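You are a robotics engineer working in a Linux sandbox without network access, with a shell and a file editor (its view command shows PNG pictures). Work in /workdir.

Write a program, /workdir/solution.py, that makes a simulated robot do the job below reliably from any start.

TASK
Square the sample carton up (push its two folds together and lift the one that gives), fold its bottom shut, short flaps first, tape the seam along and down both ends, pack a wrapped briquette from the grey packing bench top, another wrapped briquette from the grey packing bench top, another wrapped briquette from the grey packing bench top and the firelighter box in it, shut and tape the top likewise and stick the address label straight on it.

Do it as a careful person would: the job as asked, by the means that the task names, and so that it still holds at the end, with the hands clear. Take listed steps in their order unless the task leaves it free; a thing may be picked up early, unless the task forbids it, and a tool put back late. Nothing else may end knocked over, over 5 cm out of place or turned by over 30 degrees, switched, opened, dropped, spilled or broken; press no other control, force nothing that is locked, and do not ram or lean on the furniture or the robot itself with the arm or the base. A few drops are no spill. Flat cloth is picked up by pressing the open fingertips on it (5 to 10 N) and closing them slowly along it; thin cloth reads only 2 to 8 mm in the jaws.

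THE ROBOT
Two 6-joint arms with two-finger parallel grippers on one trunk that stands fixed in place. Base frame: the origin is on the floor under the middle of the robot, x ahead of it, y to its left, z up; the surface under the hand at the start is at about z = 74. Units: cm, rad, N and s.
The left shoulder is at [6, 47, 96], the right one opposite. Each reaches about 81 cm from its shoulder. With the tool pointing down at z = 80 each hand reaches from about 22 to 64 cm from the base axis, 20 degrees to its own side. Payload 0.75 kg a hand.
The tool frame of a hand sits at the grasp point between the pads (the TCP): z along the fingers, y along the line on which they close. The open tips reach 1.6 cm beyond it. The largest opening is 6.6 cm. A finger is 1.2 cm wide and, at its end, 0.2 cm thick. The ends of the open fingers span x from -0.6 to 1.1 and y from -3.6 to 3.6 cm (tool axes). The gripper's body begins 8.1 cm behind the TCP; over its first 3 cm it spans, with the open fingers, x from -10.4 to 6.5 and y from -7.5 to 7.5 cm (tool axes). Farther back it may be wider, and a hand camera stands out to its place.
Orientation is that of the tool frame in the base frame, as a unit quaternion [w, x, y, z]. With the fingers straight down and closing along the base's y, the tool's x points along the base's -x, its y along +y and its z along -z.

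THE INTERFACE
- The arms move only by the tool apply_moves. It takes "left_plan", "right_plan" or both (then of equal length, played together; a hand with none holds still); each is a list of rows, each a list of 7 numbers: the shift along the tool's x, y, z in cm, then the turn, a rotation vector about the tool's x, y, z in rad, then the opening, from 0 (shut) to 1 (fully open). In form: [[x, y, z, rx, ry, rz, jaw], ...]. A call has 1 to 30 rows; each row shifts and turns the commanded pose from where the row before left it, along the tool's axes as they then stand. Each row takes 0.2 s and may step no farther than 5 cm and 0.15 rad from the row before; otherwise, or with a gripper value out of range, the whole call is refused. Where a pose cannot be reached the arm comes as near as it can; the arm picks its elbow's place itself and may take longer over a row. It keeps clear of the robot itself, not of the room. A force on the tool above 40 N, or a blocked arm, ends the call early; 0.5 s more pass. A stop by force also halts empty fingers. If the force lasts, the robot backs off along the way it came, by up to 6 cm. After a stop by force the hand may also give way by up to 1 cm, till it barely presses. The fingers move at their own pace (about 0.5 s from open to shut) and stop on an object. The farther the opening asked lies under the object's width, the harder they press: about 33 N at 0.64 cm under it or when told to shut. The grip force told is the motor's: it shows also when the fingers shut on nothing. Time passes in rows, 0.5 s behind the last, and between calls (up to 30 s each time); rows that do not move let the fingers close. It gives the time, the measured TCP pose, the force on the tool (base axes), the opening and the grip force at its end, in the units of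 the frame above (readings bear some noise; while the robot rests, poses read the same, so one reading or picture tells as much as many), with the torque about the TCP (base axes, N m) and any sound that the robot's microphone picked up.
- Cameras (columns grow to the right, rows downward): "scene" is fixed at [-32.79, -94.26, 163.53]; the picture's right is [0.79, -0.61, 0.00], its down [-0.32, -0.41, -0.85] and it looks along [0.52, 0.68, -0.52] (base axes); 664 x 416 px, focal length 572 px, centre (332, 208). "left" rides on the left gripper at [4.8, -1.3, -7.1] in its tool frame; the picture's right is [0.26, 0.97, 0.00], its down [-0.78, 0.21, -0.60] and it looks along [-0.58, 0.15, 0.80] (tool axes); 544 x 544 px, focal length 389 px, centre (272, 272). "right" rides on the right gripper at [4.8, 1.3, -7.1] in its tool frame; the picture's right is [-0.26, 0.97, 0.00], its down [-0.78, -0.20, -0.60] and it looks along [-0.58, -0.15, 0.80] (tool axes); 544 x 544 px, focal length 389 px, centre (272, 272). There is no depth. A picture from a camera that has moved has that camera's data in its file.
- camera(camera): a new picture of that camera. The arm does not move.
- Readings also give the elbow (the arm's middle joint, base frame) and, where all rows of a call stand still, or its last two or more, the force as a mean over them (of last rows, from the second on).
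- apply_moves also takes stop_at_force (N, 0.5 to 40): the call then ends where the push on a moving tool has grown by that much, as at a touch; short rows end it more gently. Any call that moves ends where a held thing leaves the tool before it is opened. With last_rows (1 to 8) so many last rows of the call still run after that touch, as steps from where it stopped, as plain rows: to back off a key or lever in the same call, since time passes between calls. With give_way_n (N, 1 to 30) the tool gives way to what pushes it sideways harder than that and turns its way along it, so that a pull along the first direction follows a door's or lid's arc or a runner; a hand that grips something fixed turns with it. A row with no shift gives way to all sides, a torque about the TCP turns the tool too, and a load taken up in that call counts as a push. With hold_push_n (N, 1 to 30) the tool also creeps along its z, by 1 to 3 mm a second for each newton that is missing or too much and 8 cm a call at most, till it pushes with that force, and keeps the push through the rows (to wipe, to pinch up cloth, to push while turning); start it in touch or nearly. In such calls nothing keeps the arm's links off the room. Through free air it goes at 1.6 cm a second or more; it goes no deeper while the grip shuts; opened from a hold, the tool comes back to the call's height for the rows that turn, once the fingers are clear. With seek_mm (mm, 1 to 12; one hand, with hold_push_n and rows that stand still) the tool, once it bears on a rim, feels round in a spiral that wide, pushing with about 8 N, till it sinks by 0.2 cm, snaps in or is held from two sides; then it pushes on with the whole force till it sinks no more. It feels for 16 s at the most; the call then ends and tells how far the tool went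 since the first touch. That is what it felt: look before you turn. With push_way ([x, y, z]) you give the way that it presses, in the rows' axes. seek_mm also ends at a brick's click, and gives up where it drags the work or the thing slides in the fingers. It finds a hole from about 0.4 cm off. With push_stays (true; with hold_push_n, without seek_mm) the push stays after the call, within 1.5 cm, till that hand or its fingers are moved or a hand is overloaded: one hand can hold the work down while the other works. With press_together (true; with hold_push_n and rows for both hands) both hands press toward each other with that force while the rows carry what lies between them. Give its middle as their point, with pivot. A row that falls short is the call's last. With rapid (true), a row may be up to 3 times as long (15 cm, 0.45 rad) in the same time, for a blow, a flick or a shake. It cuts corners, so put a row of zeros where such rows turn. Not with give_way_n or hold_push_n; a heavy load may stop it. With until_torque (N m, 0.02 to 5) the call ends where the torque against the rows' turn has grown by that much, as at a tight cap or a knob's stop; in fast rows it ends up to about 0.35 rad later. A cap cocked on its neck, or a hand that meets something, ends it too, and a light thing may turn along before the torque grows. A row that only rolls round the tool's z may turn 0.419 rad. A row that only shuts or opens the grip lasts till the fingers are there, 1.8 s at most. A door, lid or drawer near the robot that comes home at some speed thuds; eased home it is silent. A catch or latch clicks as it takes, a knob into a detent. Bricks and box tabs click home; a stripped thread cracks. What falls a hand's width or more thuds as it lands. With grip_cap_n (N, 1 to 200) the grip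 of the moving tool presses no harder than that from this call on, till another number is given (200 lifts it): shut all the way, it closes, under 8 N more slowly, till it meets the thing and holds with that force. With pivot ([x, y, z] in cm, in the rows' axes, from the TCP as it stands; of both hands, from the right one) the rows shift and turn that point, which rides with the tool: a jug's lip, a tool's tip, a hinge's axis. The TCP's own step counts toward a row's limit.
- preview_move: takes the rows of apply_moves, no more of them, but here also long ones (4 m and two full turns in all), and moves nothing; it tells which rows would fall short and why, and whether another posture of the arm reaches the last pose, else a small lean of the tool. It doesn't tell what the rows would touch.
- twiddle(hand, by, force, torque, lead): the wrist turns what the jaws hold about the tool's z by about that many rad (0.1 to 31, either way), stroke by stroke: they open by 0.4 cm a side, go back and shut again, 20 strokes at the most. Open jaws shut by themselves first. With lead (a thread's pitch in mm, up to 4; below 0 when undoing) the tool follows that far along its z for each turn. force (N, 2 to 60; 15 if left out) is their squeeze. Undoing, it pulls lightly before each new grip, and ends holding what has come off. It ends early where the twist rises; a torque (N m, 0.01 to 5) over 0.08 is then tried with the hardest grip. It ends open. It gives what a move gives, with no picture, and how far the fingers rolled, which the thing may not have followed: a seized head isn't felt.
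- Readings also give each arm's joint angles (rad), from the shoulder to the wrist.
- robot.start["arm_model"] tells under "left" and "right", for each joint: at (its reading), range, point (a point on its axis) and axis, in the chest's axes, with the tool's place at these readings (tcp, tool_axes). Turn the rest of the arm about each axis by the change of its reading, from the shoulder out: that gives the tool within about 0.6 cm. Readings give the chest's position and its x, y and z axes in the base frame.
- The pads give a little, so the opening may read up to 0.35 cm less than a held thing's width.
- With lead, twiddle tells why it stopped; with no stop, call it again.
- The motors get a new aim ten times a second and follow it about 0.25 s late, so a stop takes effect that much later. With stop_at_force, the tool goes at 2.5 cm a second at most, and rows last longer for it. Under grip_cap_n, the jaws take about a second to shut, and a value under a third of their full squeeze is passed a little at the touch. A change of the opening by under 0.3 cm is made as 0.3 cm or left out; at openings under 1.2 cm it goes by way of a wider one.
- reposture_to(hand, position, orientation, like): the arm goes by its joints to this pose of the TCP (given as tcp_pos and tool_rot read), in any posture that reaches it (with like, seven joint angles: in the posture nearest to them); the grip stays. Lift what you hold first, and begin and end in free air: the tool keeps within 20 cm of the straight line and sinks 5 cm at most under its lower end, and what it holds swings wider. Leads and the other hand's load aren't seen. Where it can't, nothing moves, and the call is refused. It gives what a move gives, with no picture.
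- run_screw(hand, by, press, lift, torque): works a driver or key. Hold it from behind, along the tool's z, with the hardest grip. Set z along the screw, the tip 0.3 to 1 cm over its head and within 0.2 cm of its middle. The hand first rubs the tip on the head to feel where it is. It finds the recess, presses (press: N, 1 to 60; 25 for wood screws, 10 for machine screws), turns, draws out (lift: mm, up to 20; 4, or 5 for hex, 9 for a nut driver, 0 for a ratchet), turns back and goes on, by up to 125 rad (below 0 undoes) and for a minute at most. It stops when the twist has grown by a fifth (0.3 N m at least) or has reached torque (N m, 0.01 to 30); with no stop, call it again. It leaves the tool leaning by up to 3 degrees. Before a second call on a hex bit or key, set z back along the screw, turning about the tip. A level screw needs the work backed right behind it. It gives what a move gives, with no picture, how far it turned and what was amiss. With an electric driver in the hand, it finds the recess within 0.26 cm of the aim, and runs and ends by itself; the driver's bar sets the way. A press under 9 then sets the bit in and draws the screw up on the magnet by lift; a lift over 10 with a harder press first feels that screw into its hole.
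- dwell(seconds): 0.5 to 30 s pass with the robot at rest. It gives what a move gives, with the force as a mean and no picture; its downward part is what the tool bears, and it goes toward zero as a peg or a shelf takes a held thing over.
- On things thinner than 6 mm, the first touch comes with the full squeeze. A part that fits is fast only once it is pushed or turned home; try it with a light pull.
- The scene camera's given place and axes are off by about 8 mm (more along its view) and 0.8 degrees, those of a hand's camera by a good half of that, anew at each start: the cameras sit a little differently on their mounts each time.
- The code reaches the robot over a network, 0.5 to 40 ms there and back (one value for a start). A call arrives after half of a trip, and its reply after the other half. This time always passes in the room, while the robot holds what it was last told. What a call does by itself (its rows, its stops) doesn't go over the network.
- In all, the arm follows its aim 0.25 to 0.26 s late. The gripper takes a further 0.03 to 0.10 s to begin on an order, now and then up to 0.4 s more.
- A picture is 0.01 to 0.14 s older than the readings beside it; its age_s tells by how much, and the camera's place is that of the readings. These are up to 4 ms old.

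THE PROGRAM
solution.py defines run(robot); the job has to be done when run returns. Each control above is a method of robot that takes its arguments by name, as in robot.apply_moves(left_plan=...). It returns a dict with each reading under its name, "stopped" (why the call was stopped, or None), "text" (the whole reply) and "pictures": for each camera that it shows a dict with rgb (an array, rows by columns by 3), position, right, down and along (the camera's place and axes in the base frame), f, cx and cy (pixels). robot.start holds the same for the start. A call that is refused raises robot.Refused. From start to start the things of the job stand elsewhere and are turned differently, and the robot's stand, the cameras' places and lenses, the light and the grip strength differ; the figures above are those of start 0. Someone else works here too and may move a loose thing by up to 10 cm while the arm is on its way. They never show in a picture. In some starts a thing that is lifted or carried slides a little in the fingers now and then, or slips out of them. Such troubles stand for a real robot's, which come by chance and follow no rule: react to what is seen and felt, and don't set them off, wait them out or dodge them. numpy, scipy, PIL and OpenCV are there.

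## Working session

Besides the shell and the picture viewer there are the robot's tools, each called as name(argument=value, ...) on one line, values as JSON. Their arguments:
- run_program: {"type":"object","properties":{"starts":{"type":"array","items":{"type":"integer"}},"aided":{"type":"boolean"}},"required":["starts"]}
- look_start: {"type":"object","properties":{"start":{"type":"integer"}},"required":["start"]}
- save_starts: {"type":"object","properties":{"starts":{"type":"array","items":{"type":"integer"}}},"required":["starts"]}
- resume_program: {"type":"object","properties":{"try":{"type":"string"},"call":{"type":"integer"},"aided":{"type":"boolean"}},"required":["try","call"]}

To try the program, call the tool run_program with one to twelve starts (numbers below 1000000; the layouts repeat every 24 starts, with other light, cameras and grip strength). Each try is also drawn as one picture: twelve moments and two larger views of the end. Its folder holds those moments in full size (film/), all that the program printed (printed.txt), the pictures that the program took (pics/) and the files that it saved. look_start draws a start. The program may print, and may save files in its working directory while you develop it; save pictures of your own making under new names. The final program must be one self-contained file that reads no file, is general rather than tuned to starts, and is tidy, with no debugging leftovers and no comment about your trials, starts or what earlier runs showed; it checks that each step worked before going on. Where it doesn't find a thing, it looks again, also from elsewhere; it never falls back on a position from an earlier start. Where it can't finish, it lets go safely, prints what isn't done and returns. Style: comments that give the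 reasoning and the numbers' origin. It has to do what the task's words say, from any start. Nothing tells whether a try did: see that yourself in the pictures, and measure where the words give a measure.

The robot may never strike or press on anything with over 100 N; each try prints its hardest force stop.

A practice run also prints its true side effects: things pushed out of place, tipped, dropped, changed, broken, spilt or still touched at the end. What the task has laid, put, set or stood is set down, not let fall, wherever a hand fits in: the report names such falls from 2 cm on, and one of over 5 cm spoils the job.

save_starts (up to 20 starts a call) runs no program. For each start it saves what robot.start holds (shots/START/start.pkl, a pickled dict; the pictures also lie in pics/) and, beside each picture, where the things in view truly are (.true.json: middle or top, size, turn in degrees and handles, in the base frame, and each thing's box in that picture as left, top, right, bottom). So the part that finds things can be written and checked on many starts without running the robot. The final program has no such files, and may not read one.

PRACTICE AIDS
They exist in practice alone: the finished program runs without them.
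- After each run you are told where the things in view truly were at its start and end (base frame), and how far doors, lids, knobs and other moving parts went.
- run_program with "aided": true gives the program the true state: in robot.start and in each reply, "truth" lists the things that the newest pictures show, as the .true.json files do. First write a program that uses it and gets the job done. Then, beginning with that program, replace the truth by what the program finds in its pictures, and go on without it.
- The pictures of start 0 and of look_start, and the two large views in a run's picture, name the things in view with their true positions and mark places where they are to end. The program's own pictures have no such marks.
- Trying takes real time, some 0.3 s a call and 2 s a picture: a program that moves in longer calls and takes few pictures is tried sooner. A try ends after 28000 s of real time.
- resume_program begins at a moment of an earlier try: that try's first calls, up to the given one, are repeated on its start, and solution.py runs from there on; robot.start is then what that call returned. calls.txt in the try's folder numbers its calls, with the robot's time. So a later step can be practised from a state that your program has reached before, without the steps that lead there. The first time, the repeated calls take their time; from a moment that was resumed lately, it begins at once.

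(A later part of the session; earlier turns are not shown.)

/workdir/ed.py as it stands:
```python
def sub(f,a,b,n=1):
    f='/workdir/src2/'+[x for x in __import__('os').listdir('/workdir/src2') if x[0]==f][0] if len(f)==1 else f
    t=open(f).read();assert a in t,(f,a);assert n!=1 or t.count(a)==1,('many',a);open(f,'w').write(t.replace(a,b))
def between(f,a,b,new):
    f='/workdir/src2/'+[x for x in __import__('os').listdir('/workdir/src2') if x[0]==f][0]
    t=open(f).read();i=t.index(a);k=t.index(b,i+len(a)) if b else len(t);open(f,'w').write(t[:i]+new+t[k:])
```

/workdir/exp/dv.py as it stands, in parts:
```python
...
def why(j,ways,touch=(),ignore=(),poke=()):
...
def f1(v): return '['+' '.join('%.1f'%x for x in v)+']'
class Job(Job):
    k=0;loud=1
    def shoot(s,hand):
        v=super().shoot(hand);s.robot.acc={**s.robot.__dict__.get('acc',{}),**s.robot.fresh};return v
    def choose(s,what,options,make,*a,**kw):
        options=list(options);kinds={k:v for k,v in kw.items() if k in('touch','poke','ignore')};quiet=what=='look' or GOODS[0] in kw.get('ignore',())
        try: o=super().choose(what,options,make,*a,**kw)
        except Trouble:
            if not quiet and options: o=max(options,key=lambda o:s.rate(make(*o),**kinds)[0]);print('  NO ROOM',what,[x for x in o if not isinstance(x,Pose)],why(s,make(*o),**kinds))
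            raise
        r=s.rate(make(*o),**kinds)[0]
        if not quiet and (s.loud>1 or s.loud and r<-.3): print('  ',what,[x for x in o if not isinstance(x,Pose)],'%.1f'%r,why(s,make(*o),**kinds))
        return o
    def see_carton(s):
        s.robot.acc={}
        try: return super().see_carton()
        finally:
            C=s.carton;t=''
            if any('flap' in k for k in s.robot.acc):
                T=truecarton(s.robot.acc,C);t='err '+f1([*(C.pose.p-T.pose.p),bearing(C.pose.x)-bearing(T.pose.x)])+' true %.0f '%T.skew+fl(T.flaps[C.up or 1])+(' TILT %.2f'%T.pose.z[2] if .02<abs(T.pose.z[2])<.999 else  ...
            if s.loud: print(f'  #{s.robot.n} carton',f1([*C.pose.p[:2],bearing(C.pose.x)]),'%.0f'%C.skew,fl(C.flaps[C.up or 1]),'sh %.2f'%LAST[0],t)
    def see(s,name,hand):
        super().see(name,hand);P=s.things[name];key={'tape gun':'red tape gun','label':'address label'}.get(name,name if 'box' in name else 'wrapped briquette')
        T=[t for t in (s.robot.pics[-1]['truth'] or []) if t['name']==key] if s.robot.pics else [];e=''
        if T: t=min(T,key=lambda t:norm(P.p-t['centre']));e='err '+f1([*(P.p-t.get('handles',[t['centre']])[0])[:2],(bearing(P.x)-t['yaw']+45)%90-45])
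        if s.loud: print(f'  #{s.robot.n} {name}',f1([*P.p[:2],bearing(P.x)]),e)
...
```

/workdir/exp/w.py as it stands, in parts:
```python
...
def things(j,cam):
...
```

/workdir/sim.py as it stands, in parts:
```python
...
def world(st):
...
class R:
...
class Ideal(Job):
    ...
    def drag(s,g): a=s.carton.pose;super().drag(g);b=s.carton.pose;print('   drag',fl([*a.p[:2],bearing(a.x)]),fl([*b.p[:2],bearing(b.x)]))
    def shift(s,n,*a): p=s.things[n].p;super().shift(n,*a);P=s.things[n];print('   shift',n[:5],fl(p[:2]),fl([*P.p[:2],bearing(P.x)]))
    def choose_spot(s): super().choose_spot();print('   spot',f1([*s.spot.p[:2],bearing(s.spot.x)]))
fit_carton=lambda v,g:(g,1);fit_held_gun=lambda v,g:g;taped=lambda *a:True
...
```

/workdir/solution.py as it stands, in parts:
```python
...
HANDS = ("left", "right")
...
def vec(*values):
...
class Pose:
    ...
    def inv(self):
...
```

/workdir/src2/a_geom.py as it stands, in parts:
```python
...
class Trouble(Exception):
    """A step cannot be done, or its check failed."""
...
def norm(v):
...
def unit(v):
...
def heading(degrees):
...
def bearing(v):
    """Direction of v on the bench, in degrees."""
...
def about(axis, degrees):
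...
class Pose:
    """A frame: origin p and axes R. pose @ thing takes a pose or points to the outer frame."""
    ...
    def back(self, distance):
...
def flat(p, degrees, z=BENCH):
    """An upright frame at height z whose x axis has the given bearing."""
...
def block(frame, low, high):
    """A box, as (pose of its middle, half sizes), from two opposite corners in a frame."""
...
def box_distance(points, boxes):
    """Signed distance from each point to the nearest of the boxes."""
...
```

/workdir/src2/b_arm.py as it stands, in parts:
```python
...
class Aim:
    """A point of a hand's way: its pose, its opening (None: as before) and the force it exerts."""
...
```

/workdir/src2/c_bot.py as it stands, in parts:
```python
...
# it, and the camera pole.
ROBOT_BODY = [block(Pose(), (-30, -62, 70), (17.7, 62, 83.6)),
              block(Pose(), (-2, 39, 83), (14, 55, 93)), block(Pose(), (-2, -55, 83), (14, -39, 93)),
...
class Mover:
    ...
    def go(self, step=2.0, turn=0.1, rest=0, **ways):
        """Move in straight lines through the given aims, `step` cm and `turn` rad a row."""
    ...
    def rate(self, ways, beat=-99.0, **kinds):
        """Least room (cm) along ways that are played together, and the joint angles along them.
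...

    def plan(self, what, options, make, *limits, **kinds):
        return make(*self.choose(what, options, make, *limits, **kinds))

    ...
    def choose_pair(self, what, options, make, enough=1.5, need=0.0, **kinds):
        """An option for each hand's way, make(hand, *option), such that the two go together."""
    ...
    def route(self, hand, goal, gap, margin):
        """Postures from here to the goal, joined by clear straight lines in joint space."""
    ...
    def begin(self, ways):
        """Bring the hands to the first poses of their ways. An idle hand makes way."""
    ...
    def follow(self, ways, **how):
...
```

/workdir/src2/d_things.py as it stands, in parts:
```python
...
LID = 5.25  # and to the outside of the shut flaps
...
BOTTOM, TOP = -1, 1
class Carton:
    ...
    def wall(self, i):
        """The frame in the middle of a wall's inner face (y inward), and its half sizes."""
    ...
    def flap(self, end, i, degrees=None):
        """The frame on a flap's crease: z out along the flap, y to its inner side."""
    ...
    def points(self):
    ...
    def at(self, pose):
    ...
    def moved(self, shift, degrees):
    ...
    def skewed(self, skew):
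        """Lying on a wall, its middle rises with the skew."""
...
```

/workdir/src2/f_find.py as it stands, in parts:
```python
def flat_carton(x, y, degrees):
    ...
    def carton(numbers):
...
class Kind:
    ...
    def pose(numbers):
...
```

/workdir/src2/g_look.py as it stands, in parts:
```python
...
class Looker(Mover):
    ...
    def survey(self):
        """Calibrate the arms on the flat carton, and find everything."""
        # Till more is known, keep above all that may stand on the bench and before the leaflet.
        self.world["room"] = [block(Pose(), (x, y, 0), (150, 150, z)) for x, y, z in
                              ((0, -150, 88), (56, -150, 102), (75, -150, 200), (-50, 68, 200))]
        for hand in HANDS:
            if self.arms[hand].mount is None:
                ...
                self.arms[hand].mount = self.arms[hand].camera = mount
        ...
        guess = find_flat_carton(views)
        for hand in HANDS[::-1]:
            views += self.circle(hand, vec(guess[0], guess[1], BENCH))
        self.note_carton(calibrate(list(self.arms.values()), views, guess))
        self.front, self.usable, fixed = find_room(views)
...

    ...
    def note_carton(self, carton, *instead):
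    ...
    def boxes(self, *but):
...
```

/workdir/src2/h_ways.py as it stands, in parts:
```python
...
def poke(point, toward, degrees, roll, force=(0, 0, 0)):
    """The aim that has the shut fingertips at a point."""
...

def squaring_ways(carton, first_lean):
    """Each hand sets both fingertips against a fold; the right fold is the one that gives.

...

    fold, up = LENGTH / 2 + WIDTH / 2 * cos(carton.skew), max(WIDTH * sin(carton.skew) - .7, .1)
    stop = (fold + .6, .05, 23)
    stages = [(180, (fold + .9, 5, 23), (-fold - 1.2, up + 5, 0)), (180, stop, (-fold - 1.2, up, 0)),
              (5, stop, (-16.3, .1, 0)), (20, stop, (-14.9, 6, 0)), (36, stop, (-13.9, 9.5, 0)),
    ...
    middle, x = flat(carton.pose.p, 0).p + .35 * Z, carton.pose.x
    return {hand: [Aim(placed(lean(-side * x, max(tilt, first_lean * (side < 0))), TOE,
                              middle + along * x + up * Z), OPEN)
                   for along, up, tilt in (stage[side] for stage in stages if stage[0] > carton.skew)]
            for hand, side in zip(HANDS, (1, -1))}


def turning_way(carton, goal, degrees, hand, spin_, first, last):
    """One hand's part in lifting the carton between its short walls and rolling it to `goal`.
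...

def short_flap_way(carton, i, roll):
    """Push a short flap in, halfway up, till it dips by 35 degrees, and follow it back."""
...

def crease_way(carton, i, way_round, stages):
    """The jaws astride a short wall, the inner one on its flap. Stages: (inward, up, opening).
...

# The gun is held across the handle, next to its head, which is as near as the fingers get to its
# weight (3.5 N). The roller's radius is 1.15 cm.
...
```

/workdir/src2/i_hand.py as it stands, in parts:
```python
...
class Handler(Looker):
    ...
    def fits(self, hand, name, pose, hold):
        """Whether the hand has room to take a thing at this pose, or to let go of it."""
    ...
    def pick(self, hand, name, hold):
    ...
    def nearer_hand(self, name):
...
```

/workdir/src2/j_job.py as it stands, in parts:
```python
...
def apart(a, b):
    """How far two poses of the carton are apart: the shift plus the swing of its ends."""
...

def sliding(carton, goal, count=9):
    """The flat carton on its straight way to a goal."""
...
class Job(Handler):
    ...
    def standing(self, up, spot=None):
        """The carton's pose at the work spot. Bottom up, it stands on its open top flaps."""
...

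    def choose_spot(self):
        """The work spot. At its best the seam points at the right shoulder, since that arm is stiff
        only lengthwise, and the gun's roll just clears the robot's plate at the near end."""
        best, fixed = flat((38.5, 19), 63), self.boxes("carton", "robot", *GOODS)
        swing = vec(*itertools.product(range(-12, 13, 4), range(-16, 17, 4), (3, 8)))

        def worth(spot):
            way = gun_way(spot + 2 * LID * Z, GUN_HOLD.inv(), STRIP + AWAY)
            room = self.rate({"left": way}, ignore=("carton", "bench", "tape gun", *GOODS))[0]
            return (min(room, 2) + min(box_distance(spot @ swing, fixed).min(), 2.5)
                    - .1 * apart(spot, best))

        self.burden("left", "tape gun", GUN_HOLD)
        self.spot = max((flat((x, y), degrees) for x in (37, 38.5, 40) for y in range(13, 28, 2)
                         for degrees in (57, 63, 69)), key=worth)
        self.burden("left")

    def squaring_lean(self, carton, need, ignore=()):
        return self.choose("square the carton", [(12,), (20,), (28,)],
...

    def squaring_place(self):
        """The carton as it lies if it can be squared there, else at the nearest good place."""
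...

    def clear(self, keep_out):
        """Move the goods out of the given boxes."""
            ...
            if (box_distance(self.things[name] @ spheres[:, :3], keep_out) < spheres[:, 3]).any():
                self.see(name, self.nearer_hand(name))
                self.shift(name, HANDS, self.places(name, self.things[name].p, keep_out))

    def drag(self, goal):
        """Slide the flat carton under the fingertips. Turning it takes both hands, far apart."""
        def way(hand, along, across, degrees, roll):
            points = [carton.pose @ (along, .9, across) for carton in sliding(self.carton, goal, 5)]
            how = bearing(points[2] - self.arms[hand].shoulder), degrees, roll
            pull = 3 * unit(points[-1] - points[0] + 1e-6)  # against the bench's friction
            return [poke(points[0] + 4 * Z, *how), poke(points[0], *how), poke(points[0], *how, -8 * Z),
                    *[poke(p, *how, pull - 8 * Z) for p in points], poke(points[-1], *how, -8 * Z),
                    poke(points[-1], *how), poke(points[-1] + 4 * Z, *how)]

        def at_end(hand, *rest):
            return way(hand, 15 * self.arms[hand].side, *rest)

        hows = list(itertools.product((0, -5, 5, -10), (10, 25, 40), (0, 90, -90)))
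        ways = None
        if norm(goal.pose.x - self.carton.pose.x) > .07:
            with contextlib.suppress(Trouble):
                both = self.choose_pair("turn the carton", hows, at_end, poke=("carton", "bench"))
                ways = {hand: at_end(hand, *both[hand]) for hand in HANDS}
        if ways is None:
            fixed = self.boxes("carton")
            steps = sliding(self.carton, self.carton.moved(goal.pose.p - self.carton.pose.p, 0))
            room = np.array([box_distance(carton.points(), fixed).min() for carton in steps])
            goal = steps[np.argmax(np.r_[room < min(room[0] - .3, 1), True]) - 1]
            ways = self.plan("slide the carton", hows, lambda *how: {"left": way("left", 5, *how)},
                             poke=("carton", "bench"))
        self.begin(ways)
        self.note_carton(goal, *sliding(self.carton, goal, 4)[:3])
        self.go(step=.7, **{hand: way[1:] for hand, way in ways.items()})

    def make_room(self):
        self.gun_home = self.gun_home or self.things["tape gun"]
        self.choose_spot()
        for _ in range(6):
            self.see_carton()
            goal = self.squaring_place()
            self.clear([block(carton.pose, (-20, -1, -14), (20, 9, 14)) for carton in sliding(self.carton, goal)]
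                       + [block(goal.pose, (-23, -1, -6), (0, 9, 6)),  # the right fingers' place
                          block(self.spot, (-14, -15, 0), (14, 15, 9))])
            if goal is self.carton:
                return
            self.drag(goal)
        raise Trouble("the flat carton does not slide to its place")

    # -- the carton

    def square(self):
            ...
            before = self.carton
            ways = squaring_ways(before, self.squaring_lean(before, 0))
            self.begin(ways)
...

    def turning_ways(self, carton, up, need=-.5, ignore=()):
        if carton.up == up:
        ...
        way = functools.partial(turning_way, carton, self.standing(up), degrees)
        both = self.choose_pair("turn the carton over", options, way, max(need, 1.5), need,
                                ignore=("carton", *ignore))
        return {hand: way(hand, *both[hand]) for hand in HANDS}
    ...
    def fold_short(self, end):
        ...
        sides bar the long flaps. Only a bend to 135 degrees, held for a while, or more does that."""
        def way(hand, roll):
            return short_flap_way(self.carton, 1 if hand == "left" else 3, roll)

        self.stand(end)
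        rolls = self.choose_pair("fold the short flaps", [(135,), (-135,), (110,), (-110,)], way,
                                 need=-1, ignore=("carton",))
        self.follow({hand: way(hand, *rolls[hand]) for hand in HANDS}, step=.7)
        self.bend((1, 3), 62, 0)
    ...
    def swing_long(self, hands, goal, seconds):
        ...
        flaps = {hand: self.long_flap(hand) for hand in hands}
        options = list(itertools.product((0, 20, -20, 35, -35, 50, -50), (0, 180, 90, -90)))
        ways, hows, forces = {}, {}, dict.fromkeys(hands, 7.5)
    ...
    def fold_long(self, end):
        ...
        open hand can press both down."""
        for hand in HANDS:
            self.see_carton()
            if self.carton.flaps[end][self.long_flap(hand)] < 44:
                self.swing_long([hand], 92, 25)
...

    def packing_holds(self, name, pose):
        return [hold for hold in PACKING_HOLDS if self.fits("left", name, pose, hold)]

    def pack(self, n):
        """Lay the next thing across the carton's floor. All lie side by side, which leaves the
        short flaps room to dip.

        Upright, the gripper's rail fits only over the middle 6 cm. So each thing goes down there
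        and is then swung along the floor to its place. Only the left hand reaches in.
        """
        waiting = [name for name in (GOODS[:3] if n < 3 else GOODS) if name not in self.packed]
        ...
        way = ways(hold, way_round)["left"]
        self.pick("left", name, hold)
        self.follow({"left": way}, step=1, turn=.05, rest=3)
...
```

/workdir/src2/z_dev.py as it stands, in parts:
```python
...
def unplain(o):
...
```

View /workdir/tmp/a.png

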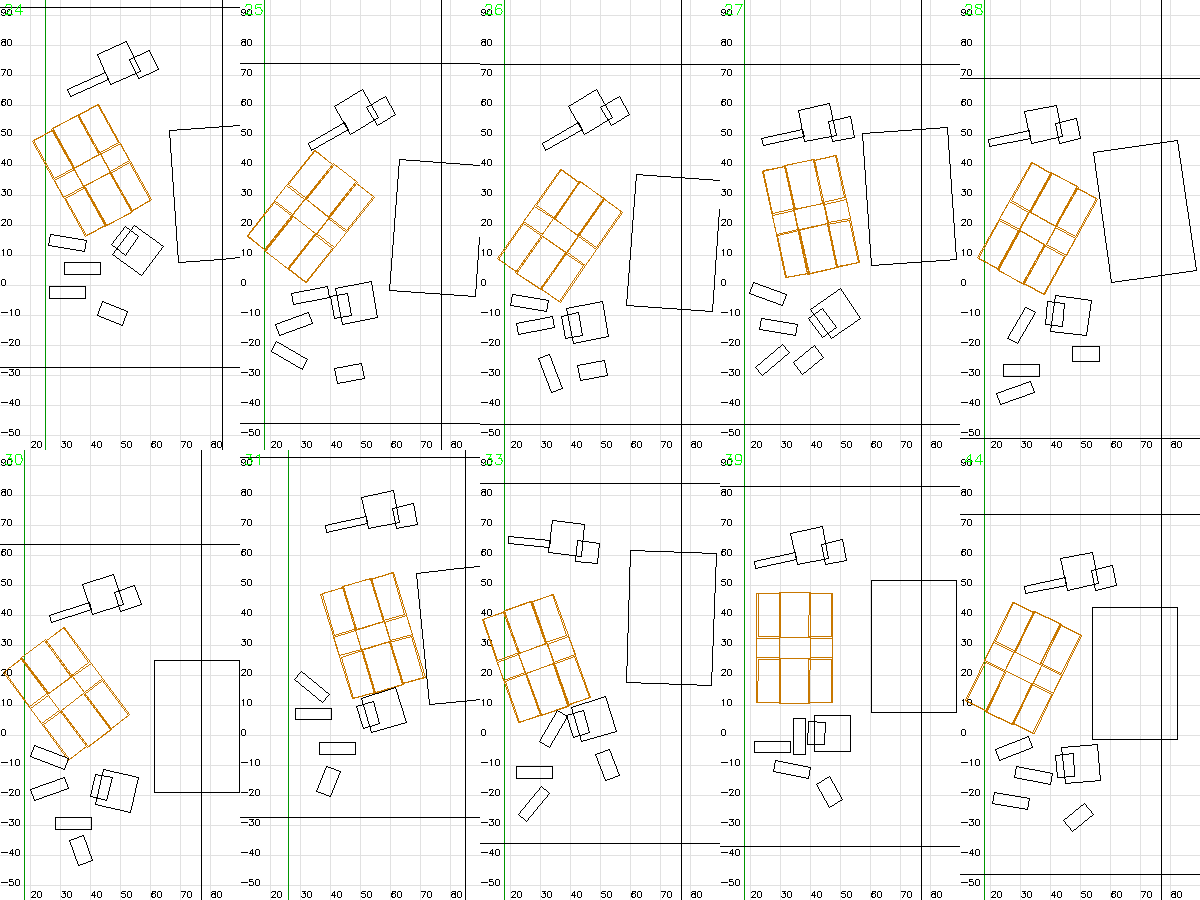

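```bash
cd /workdir && python3 - <<'E'
from ed import *
between('j','    def choose_spot','    def squaring_lean','''    def choose_spot(self):
        """The work spot. At its best the seam points at the right shoulder, since that arm is stiff
        only lengthwise."""
        best, fixed = flat((38, 18), 63), self.boxes("carton", "robot", *GOODS)
        swing = vec(*itertools.product(range(-12, 13, 2), range(-14, 15, 2), (3, 7)))

        def worth(spot):
            plate = (spot @ (-28, 4.5, 0))[0] - PLATE  # where the gun's roll comes at the near end
            reach = 78.5 - norm((spot.p - self.arms["right"].shoulder)[:2])  # for folding flaps
            return min(plate, reach, box_distance(spot @ swing, fixed).min() / 2, 3) - .02 * apart(spot, best)

        self.spot = max((flat((x, y), degrees) for x in range(max(34, int(self.front) + 10), 42)
                         for y in range(10, 29) for degrees in range(54, 73, 3)), key=worth)

''')
sub('c','''ROBOT_BODY = [block(Pose(), (-30, -62, 70), (17.7, 62, 83.6)),''','''PLATE = 17.7
ROBOT_BODY = [block(Pose(), (-30, -62, 70), (PLATE, 62, 83.6)),''')
between('h','def short_flap_way','def crease_way','''def short_flap_way(carton, i, most, roll):
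    """Push a short flap in, halfway up, and follow it back. The hand steepens as the flap dips."""
    inward = bearing(carton.wall(i)[0].y)
    way = [poke(carton.flap(carton.up, i, a) @ (0, -.8, 4), inward, np.interp(a, (0, most), (50, 151 - most)), roll)
           for a in (-25, 0, 20, 45, 70, 90, 101, most, 101, 90, 70, 50)]
    return way + [way[-1].pose.back(4) + 3 * Z]


''')
sub('j','''        def way(hand, roll):
            return short_flap_way(self.carton, 1 if hand == "left" else 3, roll)
''','''        def way(hand, *how):
            return short_flap_way(self.carton, 1 if hand == "left" else 3, *how)
''')
sub('j','''        rolls = self.choose_pair("fold the short flaps", [(135,), (-135,), (110,), (-110,)], way,
                                 need=-1, ignore=("carton",))
        self.follow({hand: way(hand, *rolls[hand]) for hand in HANDS}, step=.7)''','''        options = itertools.product((125, 117, 109, 102), (135, -135, 110, -110))
        hows = self.choose_pair("fold the short flaps", options, way, 1, -1, ignore=("carton",))
        self.follow({hand: way(hand, *hows[hand]) for hand in HANDS}, step=.7)''')
E
cat > tmp/sqf.py <<'E'
import sys;A=sys.argv[1:];sys.argv=sys.argv[:1]
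exec(open('/workdir/sim.py').read())
for st in A:
    r=R();r.start,S=world(int(st));j=Ideal(r);j.__dict__.update(unplain(S));j.choose_spot();fixed=j.boxes('carton',*GOODS);now=j.carton
    print(st,'now',box_distance(now.points(),fixed).min())
    for x,y,b in((35,26,66),(37,30,66),(35,30,74),(33,26,74),(37,30,58),(35,22,82),(39,34,66)):
        p=flat_carton(x,y,b);sw=box_distance(np.vstack([c.points() for c in sliding(now,p)]),fixed).min()
        print((x,y,b),'flat %.1f swept %.1f sq %.1f'%(box_distance(p.points(),fixed).min(),sw,box_distance(p.skewed(90).points(),fixed).min()),why(j,squaring_ways(p,28),touch=('bench',),ignore=('carton',*GOODS)),'|',why(j,{h:turning_way(p.skewed(90),j.standing(-1),90,h,-90,35,20) for h in HANDS},ignore=('carton',*GOODS)))
E
./py tmp/sqf.py 24 31 39 33
```

```text
   spot [35.0 25.0 66.0]
24 now 3.1164643560657623
(35, 26, 66) flat -1.7 swept -1.7 sq 1.4  l/43: r/43: robot r2 s17 -0.2; |  l/27: r/27: wrist -1.8;
(37, 30, 66) flat 0.3 swept -0.3 sq 3.4  l/43: r/43: joint2 r19 -1.5; |  l/27: r/27: wrist -0.9;
(35, 30, 74) flat 0.1 swept 0.1 sq 2.2  l/43: r/43: |  l/27: r/27:
(33, 26, 74) flat -1.9 swept -1.9 sq 0.2  l/43: r/43: robot r2 s17 0.7; |  l/27: r/27:
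(37, 30, 58) flat -1.1 swept -1.1 sq 2.9  l/43: r/43: joint2 r19 -5.9; robot r2 s17 -0.8; |  l/27: r/27: wrist 0.8;
(35, 22, 82) flat 2.2 swept -1.0 sq 1.7  l/43: r/43: |  l/27: r/27:
(39, 34, 66) flat 2.3 swept 0.4 sq 4.5  l/43: r/43: joint2 r4 -5.9; |  l/27: r/27:
   spot [36.0 23.0 66.0]
31 now 0.3074547173002946
(35, 26, 66) flat -1.7 swept -1.7 sq 1.4  l/43: r/43: robot r2 s17 -0.2; |  l/27: joint4 r26 0.4; r/27: wrist -2.2;
(37, 30, 66) flat 0.3 swept -1.0 sq 3.4  l/43: r/43: joint2 r19 -0.3; |  l/27: joint4 r26 0.4; r/27: wrist -2.7;
(35, 30, 74) flat 0.1 swept -1.0 sq 2.2  l/43: r/43: |  l/27: joint4 r26 0.4; r/27:
(33, 26, 74) flat -1.9 swept -1.9 sq 0.2  l/43: r/43: robot r2 s17 0.7; |  l/27: joint4 r26 0.4; r/27:
(37, 30, 58) flat -1.1 swept -1.1 sq 2.9  l/43: r/43: joint2 r19 -3.5; robot r2 s17 -0.8; |  l/27: joint4 r26 0.4; r/27: wrist 0.8;
(35, 22, 82) flat 2.2 swept -1.0 sq 3.3  l/43: r/43: |  l/27: joint4 r26 0.4; r/27:
(39, 34, 66) flat 2.3 swept -0.1 sq 5.4  l/43: r/43: joint2 r4 -5.9; |  l/27: joint4 r26 0.4; r/27:
   spot [34.0 25.0 72.0]
39 now 4.172150098964618
(35, 26, 66) flat -1.7 swept -1.7 sq 1.4  l/43: r/43: robot r2 s17 -0.2; |  l/27: r/27: wrist -1.5;
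(37, 30, 66) flat 0.3 swept 0.3 sq 3.4  l/43: tape gun r2 s26 0.6; r/43: joint2 r19 -0.7; |  l/27: r/27: wrist -1.0;
(35, 30, 74) flat 0.1 swept 0.1 sq 2.2  l/43: tape gun r2 s26 0.1; r/43: |  l/27: r/27:
(33, 26, 74) flat -1.9 swept -1.9 sq 0.2  l/43: r/43: robot r2 s17 0.7; |  l/27: r/27:
(37, 30, 58) flat -1.1 swept -1.1 sq 2.9  l/43: r/43: joint2 r19 -4.3; robot r2 s17 -0.8; |  l/27: r/27: wrist 0.8;
(35, 22, 82) flat -1.0 swept -1.0 sq 2.8  l/43: r/43: label r4 s12 0.1; |  l/27: r/27:
(39, 34, 66) flat 1.2 swept 1.2 sq 5.4  l/43: tape gun r41 s26 -1.4; r/43: joint2 r4 -5.9; |  l/27: r/27:
   spot [34.0 26.0 72.0]
33 now -4.5842704359238695
(35, 26, 66) flat -1.7 swept -4.6 sq 1.2  l/43: r/43: robot r2 s17 -0.2; |  l/27: r/27: wrist -1.4;
(37, 30, 66) flat -0.4 swept -4.6 sq 3.4  l/43: tape gun r2 s26 0.7; r/43: joint2 r19 -1.2; |  l/27: r/27: wrist -1.2;
(35, 30, 74) flat -0.7 swept -4.6 sq 2.2  l/43: tape gun r2 s26 0.5; r/43: |  l/27: r/27:
(33, 26, 74) flat -1.9 swept -4.6 sq 0.2  l/43: r/43: robot r2 s17 0.7; |  l/27: r/27:
(37, 30, 58) flat -1.1 swept -4.6 sq 2.9  l/43: r/43: joint2 r19 -6.1; robot r2 s17 -0.8; |  l/27: r/27: wrist 0.8;
(35, 22, 82) flat -1.0 swept -4.6 sq -1.5  l/43: r/43: |  l/27: r/27:
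(39, 34, 66) flat 1.8 swept -4.6 sq 4.6  l/43: tape gun r41 s26 -1.5; r/43: joint2 r4 -6.1; |  l/27: r/27:
```

```bash
cd /workdir && python3 - <<'E'
from ed import *
between('j','    def squaring_place','    def clear(','''    def slides(self, carton, goal):
        """Whether the flat carton's way is free, the goods apart. It passes under the robot's plate."""
        fixed = self.boxes("carton", "robot", *GOODS)
        room = box_distance(np.array([step.points() for step in sliding(carton, goal)]), fixed).min(1)
        return room.min() > min(room[0] - .1, 1.5)

    def squaring_place(self):
        """The nearest place where the carton can be squared, after one on the way if that is needed."""
        fixed, now = self.boxes("carton", *GOODS), self.carton
        places = sorted((flat_carton(x, y, degrees) for x in range(33, 40) for y in range(12, 33, 2)
                         for degrees in (70, 77, 84, 91) if x > self.front + 8),
                        key=lambda place: apart(place.pose, now.pose))
        detours = [now] + [now.moved(far * heading(to), 0) for far in (4, 9) for to in range(0, 360, 45)]
        for place, need in [(now, .4)] * int(58 < bearing(now.pose.x) < 98) + [(p, 1.3) for p in places]:
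            squared = place.skewed(90)
            if box_distance(squared.points(), fixed).min() > 2 * need:
                with contextlib.suppress(Trouble, StopIteration):
                    via = next(via for via in detours if self.slides(via, place) and self.slides(now, via))
                    self.squaring_lean(place, need, GOODS)
                    self.turning_ways(squared, BOTTOM, need - .5, GOODS)
                    return [carton for carton in (via, place) if carton is not now]
        raise Trouble("there is no place to square the carton")

''')
between('j','''            goal = self.squaring_place()''','''        raise Trouble("the flat carton does not''','''            route = [self.carton] + self.squaring_place()
            swept = route + [carton for leg in zip(route, route[1:]) for carton in sliding(*leg)]
            self.clear([block(carton.pose, (-20, -1, -14), (20, 9, 14)) for carton in swept]
                       + [block(route[-1].pose, (-23, -1, -6), (0, 9, 6)),  # for the right fingers
                          block(self.spot, (-14, -15, 0), (14, 15, 9))])
            if len(route) == 1:
                return
            self.drag(route[1])
''')
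sub('j','''            fixed = self.boxes("carton")
            steps = sliding(self.carton, self.carton.moved(goal.pose.p - self.carton.pose.p, 0))
            room = np.array([box_distance(carton.points(), fixed).min() for carton in steps])
            goal = steps[np.argmax(np.r_[room < min(room[0] - .3, 1), True]) - 1]
''','''            steps = sliding(self.carton, self.carton.moved(goal.pose.p - self.carton.pose.p, 0))
            goal = [step for step in steps if self.slides(self.carton, step, ())][-1]
''')
sub('j','''    def slides(self, carton, goal):
        """Whether the flat carton's way is free, the goods apart. It passes under the robot's plate."""
        fixed = self.boxes("carton", "robot", *GOODS)''','''    def slides(self, carton, goal, ignore=GOODS):
        """Whether the flat carton's way is free. It passes under the robot's plate."""
        fixed = self.boxes("carton", "robot", *ignore)''')
E
cat > simall <<'E'
(./py sim.py 24 25 26 27 28 > tmp/o1 2>&1 &  ./py sim.py 30 31 33 39 44 > tmp/o2 2>&1; wait); cat tmp/o1 tmp/o2 | grep -v "\[30 -1 "
E
bash simall
```

```text
#### start 24
   spot [35.0 25.0 66.0]
   shift first [38 6] [36 -12 -30]
   shift third [32 14] [60 44 -60]
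   drag [41 38 119] [32 38 119]
  NO ROOM turn the carton [(5, 10, 0), (-10, 40, -90)]  l/23: carton r14 s1 0.9; r/23: robot r15 s23 -1.3; carton r2 s1 0.2;
   drag [32 38 119] [33 31 119]
   drag [33 31 119] [31 33 119]
   drag [31 33 119] [34 28 84]
   slow make room 12
  NO ROOM fold a long flap [0, 0]  r/17: joint2 r0 -5.9;
FAIL fold the bottom's long flaps there is no room to fold a long flap
GAVE UP
#### start 25
   spot [36.0 22.0 69.0]
FAIL make room there is no place to square the carton
GAVE UP
#### start 26
   spot [38.0 18.0 66.0]
   shift third [26 -6] [25 -28 -60]
   drag [37 16 55] [37 16 70]
  NO ROOM back the carton [40, 70, -90]  r/3: joint1 r0 0.7; carton r2 s11 -1.0;
FAIL fold the top's long flaps there is no room to back the carton
GAVE UP
#### start 27
   spot [36.0 19.0 69.0]
   shift third [26 -3] [28 -34 30]
   drag [40 23 102] [35 18 91]
END 479 125.5
#### start 28
   spot [34.0 18.0 72.0]
   drag [36 19 61] [30 25 61]
   drag [30 25 61] [36 18 77]
   slow make room 12
FAIL pack the second briquette there is no room to move the first briquette
GAVE UP
#### start 30
   spot [38.0 15.0 63.0]
   shift third [26 -8] [25 -36 -60]
   drag [32 14 127] [36 12 70]
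   slow make room 8
   shift secon [26 -18] [28 -1 180]
FAIL pack the first briquette there is no room to pack the second briquette
GAVE UP
#### start 31
   spot [36.0 23.0 66.0]
FAIL make room there is no place to square the carton
GAVE UP
#### start 33
   spot [34.0 26.0 72.0]
FAIL make room there is no place to square the carton
GAVE UP
#### start 39
   spot [34.0 25.0 72.0]
FAIL make room there is no place to square the carton
GAVE UP
#### start 44
   spot [34.0 18.0 72.0]
   shift first [28 -4] [42 -24 30]
   drag [31 22 64] [36 20 77]
END 490 140.3
```

```bash
cd /workdir && cat > tmp/sqf.py <<'E'
import sys;A=sys.argv[1:];sys.argv=sys.argv[:1]
exec(open('/workdir/sim.py').read())
for st,pl in((25,(36,22,77)),(39,(34,28,84)),(33,(33,30,77))):
    r=R();r.start,S=world(int(st));j=Ideal(r);j.__dict__.update(unplain(S));j.choose_spot();fixed=j.boxes('carton',*GOODS);now=j.carton
    p=flat_carton(*pl);print(st,j.slides(now,p),box_distance(p.skewed(90).points(),fixed).min(),[why(j,squaring_ways(p,l),touch=('bench',),ignore=('carton',*GOODS)) for l in(12,20,28)])
    for h in HANDS:
        print(h,[(a,b,round(j.rate({h:turning_way(p.skewed(90),j.standing(-1),90,h,-90,a,b)},ignore=('carton',*GOODS))[0].item(),1)) for a in(20,35,50) for b in(35,20,5,-20,-35)])
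E
./py tmp/sqf.py
```

```text
   spot [36.0 22.0 69.0]
25 False 3.5672423989874176 [' l/43: tape gun r2 s10 -0.6; r/43:', ' l/43: tape gun r2 s10 -0.6; r/43:', ' l/43: tape gun r2 s10 -0.6; r/43:']
left [(20, 35, -1.5), (20, 20, 0.9), (20, 5, 0.9), (20, -20, 0.9), (20, -35, 0.9), (35, 35, -1.5), (35, 20, 2.2), (35, 5, 3.0), (35, -20, 2.6), (35, -35, 1.4), (50, 35, -1.5), (50, 20, 2.2), (50, 5, 3.1), (50, -20, 2.6), (50, -35, 1.4)]
right [(20, 35, 2.5), (20, 20, 2.4), (20, 5, 3.0), (20, -20, -0.5), (20, -35, -0.7), (35, 35, 1.9), (35, 20, 1.9), (35, 5, 1.9), (35, -20, -0.5), (35, -35, -0.7), (50, 35, 2.2), (50, 20, 2.2), (50, 5, 2.3), (50, -20, -0.5), (50, -35, -0.7)]
   spot [34.0 25.0 72.0]
39 True 2.6008434666274454 [' l/43: tape gun r2 s26 0.2; r/43: joint2 r6 -5.9;', ' l/43: tape gun r2 s26 0.2; r/43: joint2 r9 -0.2; label r2 s12 0.9;', ' l/43: tape gun r2 s26 0.2; r/43: label r3 s12 0.4;']
left [(20, 35, -0.7), (20, 20, 2.4), (20, 5, 2.7), (20, -20, 2.7), (20, -35, 2.7), (35, 35, -0.7), (35, 20, 2.4), (35, 5, 3.3), (35, -20, 3.2), (35, -35, 3.5), (50, 35, -0.7), (50, 20, 2.4), (50, 5, 3.3), (50, -20, 3.2), (50, -35, 3.5)]
right [(20, 35, 1.9), (20, 20, 1.9), (20, 5, 1.9), (20, -20, -0.6), (20, -35, -0.7), (35, 35, 2.3), (35, 20, 2.3), (35, 5, 2.1), (35, -20, -0.6), (35, -35, -0.8), (50, 35, 2.3), (50, 20, 2.3), (50, 5, 2.9), (50, -20, -0.6), (50, -35, -0.8)]
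   spot [34.0 26.0 72.0]
33 False 0.5672423989874176 [' l/43: r/43: joint2 r4 -6.1;', ' l/43: r/43: joint2 r9 -6.1;', ' l/43: r/43:']
left [(20, 35, -0.3), (20, 20, 2.8), (20, 5, 3.6), (20, -20, 3.2), (20, -35, 3.3), (35, 35, -0.3), (35, 20, 2.8), (35, 5, 3.6), (35, -20, 3.2), (35, -35, 3.3), (50, 35, -0.3), (50, 20, 2.8), (50, 5, 3.6), (50, -20, 3.2), (50, -35, 3.3)]
right [(20, 35, 2.3), (20, 20, 2.3), (20, 5, 2.4), (20, -20, -0.5), (20, -35, -0.7), (35, 35, 1.2), (35, 20, 1.2), (35, 5, 1.2), (35, -20, -0.5), (35, -35, -0.7), (50, 35, 2.3), (50, 20, 2.3), (50, 5, 2.7), (50, -20, -0.5), (50, -35, -0.7)]
```

```bash
cd /workdir && python3 - <<'E'
from ed import *
between('c','    def choose(','    def plan(','''    def roomiest(self, options, make, enough=1.5, need=0.0, **kinds):
        """The first option whose ways, make(*option), have enough room, or else the roomiest.

        Gives the room and the option, which is None if none has what is needed.
        """
        most, best = need, None
        for option in options:
            room = self.rate(make(*option), beat=most, **kinds)[0]
            if room > most:
                most, best = room, option
            if room >= enough:
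                break
        return most, best

    def choose(self, what, *args, **kinds):
        best = self.roomiest(*args, **kinds)[1]
        if best is None:
            raise Trouble(f"there is no room to {what}")
        return best

''')
sub('h','def squaring_ways(carton, first_lean):','def squaring_ways(carton, *first_leans):')
sub('h','''    stop = (fold + .6, .05, 23)
    stages = [(180, (fold + .9, 5, 23),''','''    stop = (fold + .6, .05, 0)
    stages = [(180, (fold + .9, 5, 0),''')
sub('h','max(tilt, first_lean * (side < 0))','max(tilt, first)')
sub('h','for hand, side in zip(HANDS, (1, -1))}','for hand, side, first in zip(HANDS, (1, -1), first_leans)}')
between('j','def sliding(','class Job','''def sliding(start, goal, count=9):
    """Poses along the carton's straight way over the bench."""
    turn = bearing(goal.x) - bearing(start.x)
    return [Pose(start.p + t * (goal.p - start.p), about(Z, t * turn) @ start.R)
            for t in np.linspace(0, 1, count)]


SQUARING_LEANS = list(itertools.product((23, 12), (12, 20, 28)))


''')
between('j','    def squaring_lean','    def clear(','''    def slides(self, start, goal, ignore=GOODS):
        """Whether the flat carton's way is free. It passes under the robot's plate."""
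        points = self.carton.pose.inv() @ self.carton.points()
        room = box_distance(np.array([pose @ points for pose in sliding(start, goal)]),
                            self.boxes("carton", "robot", *ignore)).min(1)
        return room.min() > min(room[0] - .1, 1)

    def squaring_room(self, pose, beat):
        carton = self.carton.at(pose)
        room = box_distance(carton.skewed(90).points(), self.boxes("carton", *GOODS)).min() - .7
        if room > beat:
            room = min(room, self.roomiest(SQUARING_LEANS, functools.partial(squaring_ways, carton), 1.3,
                                           beat, touch=("bench",), ignore=("carton", *GOODS))[0])
        return room

    def squaring_route(self):
        """Poses from where the flat carton lies to the nearest place where it can be squared."""
        now = self.carton.pose
        # From these bearings both hands can take it on from there.
        most = self.squaring_room(now, -1) if 58 < bearing(now.x) < 98 else -1
        most, best = most + .9, [now] if most > -.4 else None
        places = [flat_carton(x, y, degrees).pose for x in range(33, 40) for y in range(12, 33, 2)
                  for degrees in (67, 74, 81, 88) if x > self.front + 8]
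        detours = [[]] + [[now + far * heading(to)] for far in (4, 9) for to in range(0, 360, 45)]
        for place in sorted(places, key=lambda place: apart(place, now)):
            if most >= 1.3:
                break
            room = self.squaring_room(place, most)
            for route in ([now, *via, place] for via in detours if room > most):
                if all(map(self.slides, route, route[1:])):
                    most, best = room, route
        if best is None:
            raise Trouble("there is no place to square the carton")
        return best

''')
between('j','    def drag(','    # -- the carton','''    def drag(self, goal):
        """Slide the flat carton under the fingertips. Turning it takes both hands, far apart."""
        now = self.carton.pose

        def way(hand, along, across, degrees, roll):
            spot = along * self.arms[hand].side, .9, across
            points = [pose @ spot for pose in sliding(now, goal, 5)]
            how = bearing(points[2] - self.arms[hand].shoulder), degrees, roll
            pull = 3 * unit(points[-1] - points[0] + 1e-6)  # against the bench's friction
            return [poke(points[0] + 4 * Z, *how), poke(points[0], *how), poke(points[0], *how, -8 * Z),
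                    *[poke(p, *how, pull - 8 * Z) for p in points], poke(points[-1], *how, -8 * Z),
                    poke(points[-1], *how), poke(points[-1] + 4 * Z, *how)]

        def options(*alongs):
            return itertools.product(alongs, (0, -5, 5, -10), (10, 25, 40), (0, 90, -90))

        ways = None
        if norm(goal.x - now.x) > .07:
            with contextlib.suppress(Trouble):
                hows = self.choose_pair("turn the carton", options(15), way, .7, poke=("carton", "bench"))
                ways = {hand: way(hand, *hows[hand]) for hand in HANDS}
        if ways is None:  # the left hand alone brings it nearer
            goal = [pose for pose in sliding(now, Pose(goal.p, now.R)) if self.slides(now, pose, ())][-1]
            ways = self.plan("slide the carton", options(5, 0), lambda *how: {"left": way("left", *how)},
                             .7, poke=("carton", "bench"))
        self.begin(ways)
        self.note_carton(*map(self.carton.at, sliding(goal, now, 4)))
        self.go(step=.7, **{hand: way[1:] for hand, way in ways.items()})

    def make_room(self):
        self.gun_home = self.gun_home or self.things["tape gun"]
        self.choose_spot()
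        for _ in range(6):
            self.see_carton()
            route = self.squaring_route()
            swept = sum(map(sliding, route, route[1:]), route)
            self.clear([block(pose, (-20, -1, -14), (20, 9, 14)) for pose in swept]
                       + [block(route[-1], (-23, -1, -6), (0, 9, 6)),  # for the right fingers
                          block(self.spot, (-14, -15, 0), (14, 15, 9))])
            if len(route) == 1:
                return
            self.drag(route[1])
        raise Trouble("the flat carton does not slide to its place")

''')
sub('j','''            ways = squaring_ways(before, self.squaring_lean(before, 0))''','''            ways = self.plan("square the carton", SQUARING_LEANS, functools.partial(squaring_ways, before),
                             1, -.6, touch=("bench",), ignore=("carton",))''')
sub('j','''    def turning_ways(self, carton, up, need=-.5, ignore=()):''','''    def turning_ways(self, carton, up):''')
sub('j','''options, way, max(need, 1.5), need,
                                ignore=("carton", *ignore))''','''options, way, need=-.5, ignore=("carton",))''')
sub('j','(0, 20, -20, 35, -35, 50, -50)','(0, 20, -20, 35, -35, 50, -50, 62, -62)')
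sub('j','''        for hand in HANDS:
            self.see_carton()
            if self.carton.flaps''','''        for hand in HANDS[::-1]:
            self.see_carton()
            if self.carton.flaps''')
between('j','    def packing_holds','    def pack(','')
between('j','''        self.see(name, self.nearer_hand(name))
        if not self.packing_holds''','''        self.pick("left", name, hold)''','''        ways = functools.partial(packing_ways, self.carton.lid, n)
        rooms = [self.roomiest([(hold, 90), (hold, -90)], ways, 1, -.3, poke=("bench", "carton"))
                 for hold in PACKING_HOLDS]
        options = [option for _, option in sorted(rooms, key=lambda found: -found[0]) if option]

        def first_fit(pose):
            return next((option for option in options if self.fits("left", name, pose, option[0])), None)

        self.see(name, self.nearer_hand(name))
        if not first_fit(self.things[name]):
            self.shift(name, ["right"], (place for place in self.places(name, vec(29, 0, 0), [])
                                         if first_fit(place - .7 * Y) and first_fit(place + .7 * Y)))
            self.see(name, "left")
        if not first_fit(self.things[name]):
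            raise Trouble(f"the left hand cannot take the {name}")
        hold, way_round = first_fit(self.things[name])
        way = ways(hold, way_round)["left"]
''')
sub('j','''        """Lay the next thing across the carton's floor. All lie side by side, which leaves the
        short flaps room to dip.

        Upright, the gripper's rail fits only over the middle 6 cm. So each thing goes down there
        and is then swung along the floor to its place. Only the left hand reaches in.
        """''','''        """Only the left hand reaches into the carton; the right lays out for it what is too far."""''')
sub('h','''# The gun is held across''','''def packing_ways(lid, n, hold, way_round):
    """The goods go side by side across the floor, which leaves the short flaps room to dip.

    Upright, the gripper's rail fits only over the middle 6 cm. So the briquettes go down there and
    are swung along the floor, each pushing the one before on. Stages: (along, up, roll).
    """
    down, there = (((2, 3.5, 0), (5.5, 2.6, 20)), ((-1.5, 3.2, 0), (3.8, 2.6, 10)),
                   ((-3.5, 3.2, -8), (-.3, 2.3, 0)), ((-5.8, 4, -20), (-5.8, 3, -20)))[n]
    return {"left": [Aim(lid @ Pose((along, 0, up - 2 * LID), about(Y, -roll) @ about(Z, way_round)) @ hold, 0)
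                     for along, up, roll in ((down[0], 20, down[2]), down, there)]}


# The gun is held across''')
E
sed -i 's/r=s.rate(make(\*o),\*\*kinds)\[0\]/r=0 if quiet else s.rate(make(*o),**kinds)[0]/' exp/dv.py; bash simall
```

```text
#### start 24
   spot [35.0 25.0 66.0]
   shift first [38 6] [36 -12 -30]
   shift third [32 14] [60 44 -60]
   drag [41 38 119] [32 38 119]
  NO ROOM turn the carton [(15, 5, 10, 0), (15, -10, 40, -90)]  l/21: carton r13 s1 0.9; r/21: robot r11 s19 -1.2; carton r2 s1 0.2;
   drag [32 38 119] [33 31 119]
   drag [33 31 119] [33 40 119]
  NO ROOM turn the carton [(15, 0, 10, 0), (15, -10, 40, -90)]  l/21: wrist 1.0; robot r5 s26 0.8; carton r14 s1 0.9; r/21: joint1 r2 -1.7; robot r9 s19 -1.2; carton r2 s1 0.2;
   drag [33 40 119] [34 31 119]
   drag [34 31 119] [34 40 119]
  NO ROOM turn the carton [(15, 0, 10, 0), (15, -10, 40, -90)]  l/23: carton r15 s1 0.9; r/23: joint2 r2 -3.3; robot r11 s19 -1.2; carton r2 s1 0.2;
   drag [34 40 119] [34 31 119]
FAIL make room the flat carton does not slide to its place
GAVE UP
#### start 25
   spot [36.0 22.0 69.0]
   shift first [34 -4] [37 -19 0]
   drag [34 23 52] [38 23 52]
   drag [38 23 52] [38 22 67]
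   shift secon [28 -13] [30 0 -30]
   shift first [37 -19] [30 0 -30]
   shift third [26 -24] [30 0 -30]
   shift firel [46 -30] [30 0 -30]
END 490 135.8
#### start 26
   spot [38.0 18.0 66.0]
   drag [37 16 55] [38 18 67]
   shift secon [28 -14] [30 0 -60]
   shift first [34 -30] [30 0 -60]
   shift firel [48 -28] [30 0 -60]
END 461 136.8
#### start 27
   spot [36.0 19.0 69.0]
   shift third [26 -3] [28 -34 30]
   drag [40 23 102] [37 20 88]
   shift secon [30 -14] [30 0 -60]
   shift first [28 -25] [30 0 -60]
   shift third [28 -34] [30 0 -60]
   shift firel [40 -25] [30 0 -60]
END 485 125.5
#### start 28
   spot [34.0 18.0 72.0]
   drag [36 19 61] [36 20 67]
FAIL pack the second briquette there is no room to move the first briquette
GAVE UP
#### start 30
   spot [38.0 15.0 63.0]
   shift third [26 -8] [25 -36 -60]
   drag [32 14 127] [34 12 81]
   shift secon [26 -18] [30 -2 -60]
   shift first [34 -30] [30 -2 -60]
   shift third [25 -36] [30 -2 -60]
   shift firel [37 -38] [30 -2 -60]
END 485 141.3
#### start 31
   spot [36.0 23.0 66.0]
   shift secon [34 7] [52 -13 0]
   shift third [34 16] [34 65 -30]
   drag [54 33 107] [48 39 107]
   shift third [34 65] [34 72 30]
   drag [48 39 107] [42 46 107]
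  NO ROOM turn the carton [(15, 0, 10, 0), (15, 0, 10, 0)]  l/27: carton r17 s1 0.9; r/27: joint2 r0 -5.9;
   drag [42 46 107] [35 28 107]
   drag [35 28 107] [35 32 107]
   drag [35 32 107] [35 28 88]
   slow make room 10
FAIL pack the first briquette there is no room to move the third briquette
GAVE UP
#### start 33
   spot [34.0 26.0 72.0]
FAIL make room there is no place to square the carton
GAVE UP
#### start 39
   spot [34.0 25.0 72.0]
FAIL make room there is no room to move the third briquette
GAVE UP
#### start 44
   spot [34.0 18.0 72.0]
   shift first [28 -4] [42 -24 30]
   drag [31 22 64] [35 20 74]
  NO ROOM back the carton [-80, 35, 90]  l/3: carton r1 s11 -1.0;
FAIL fold the top's long flaps there is no room to back the carton
GAVE UP
```

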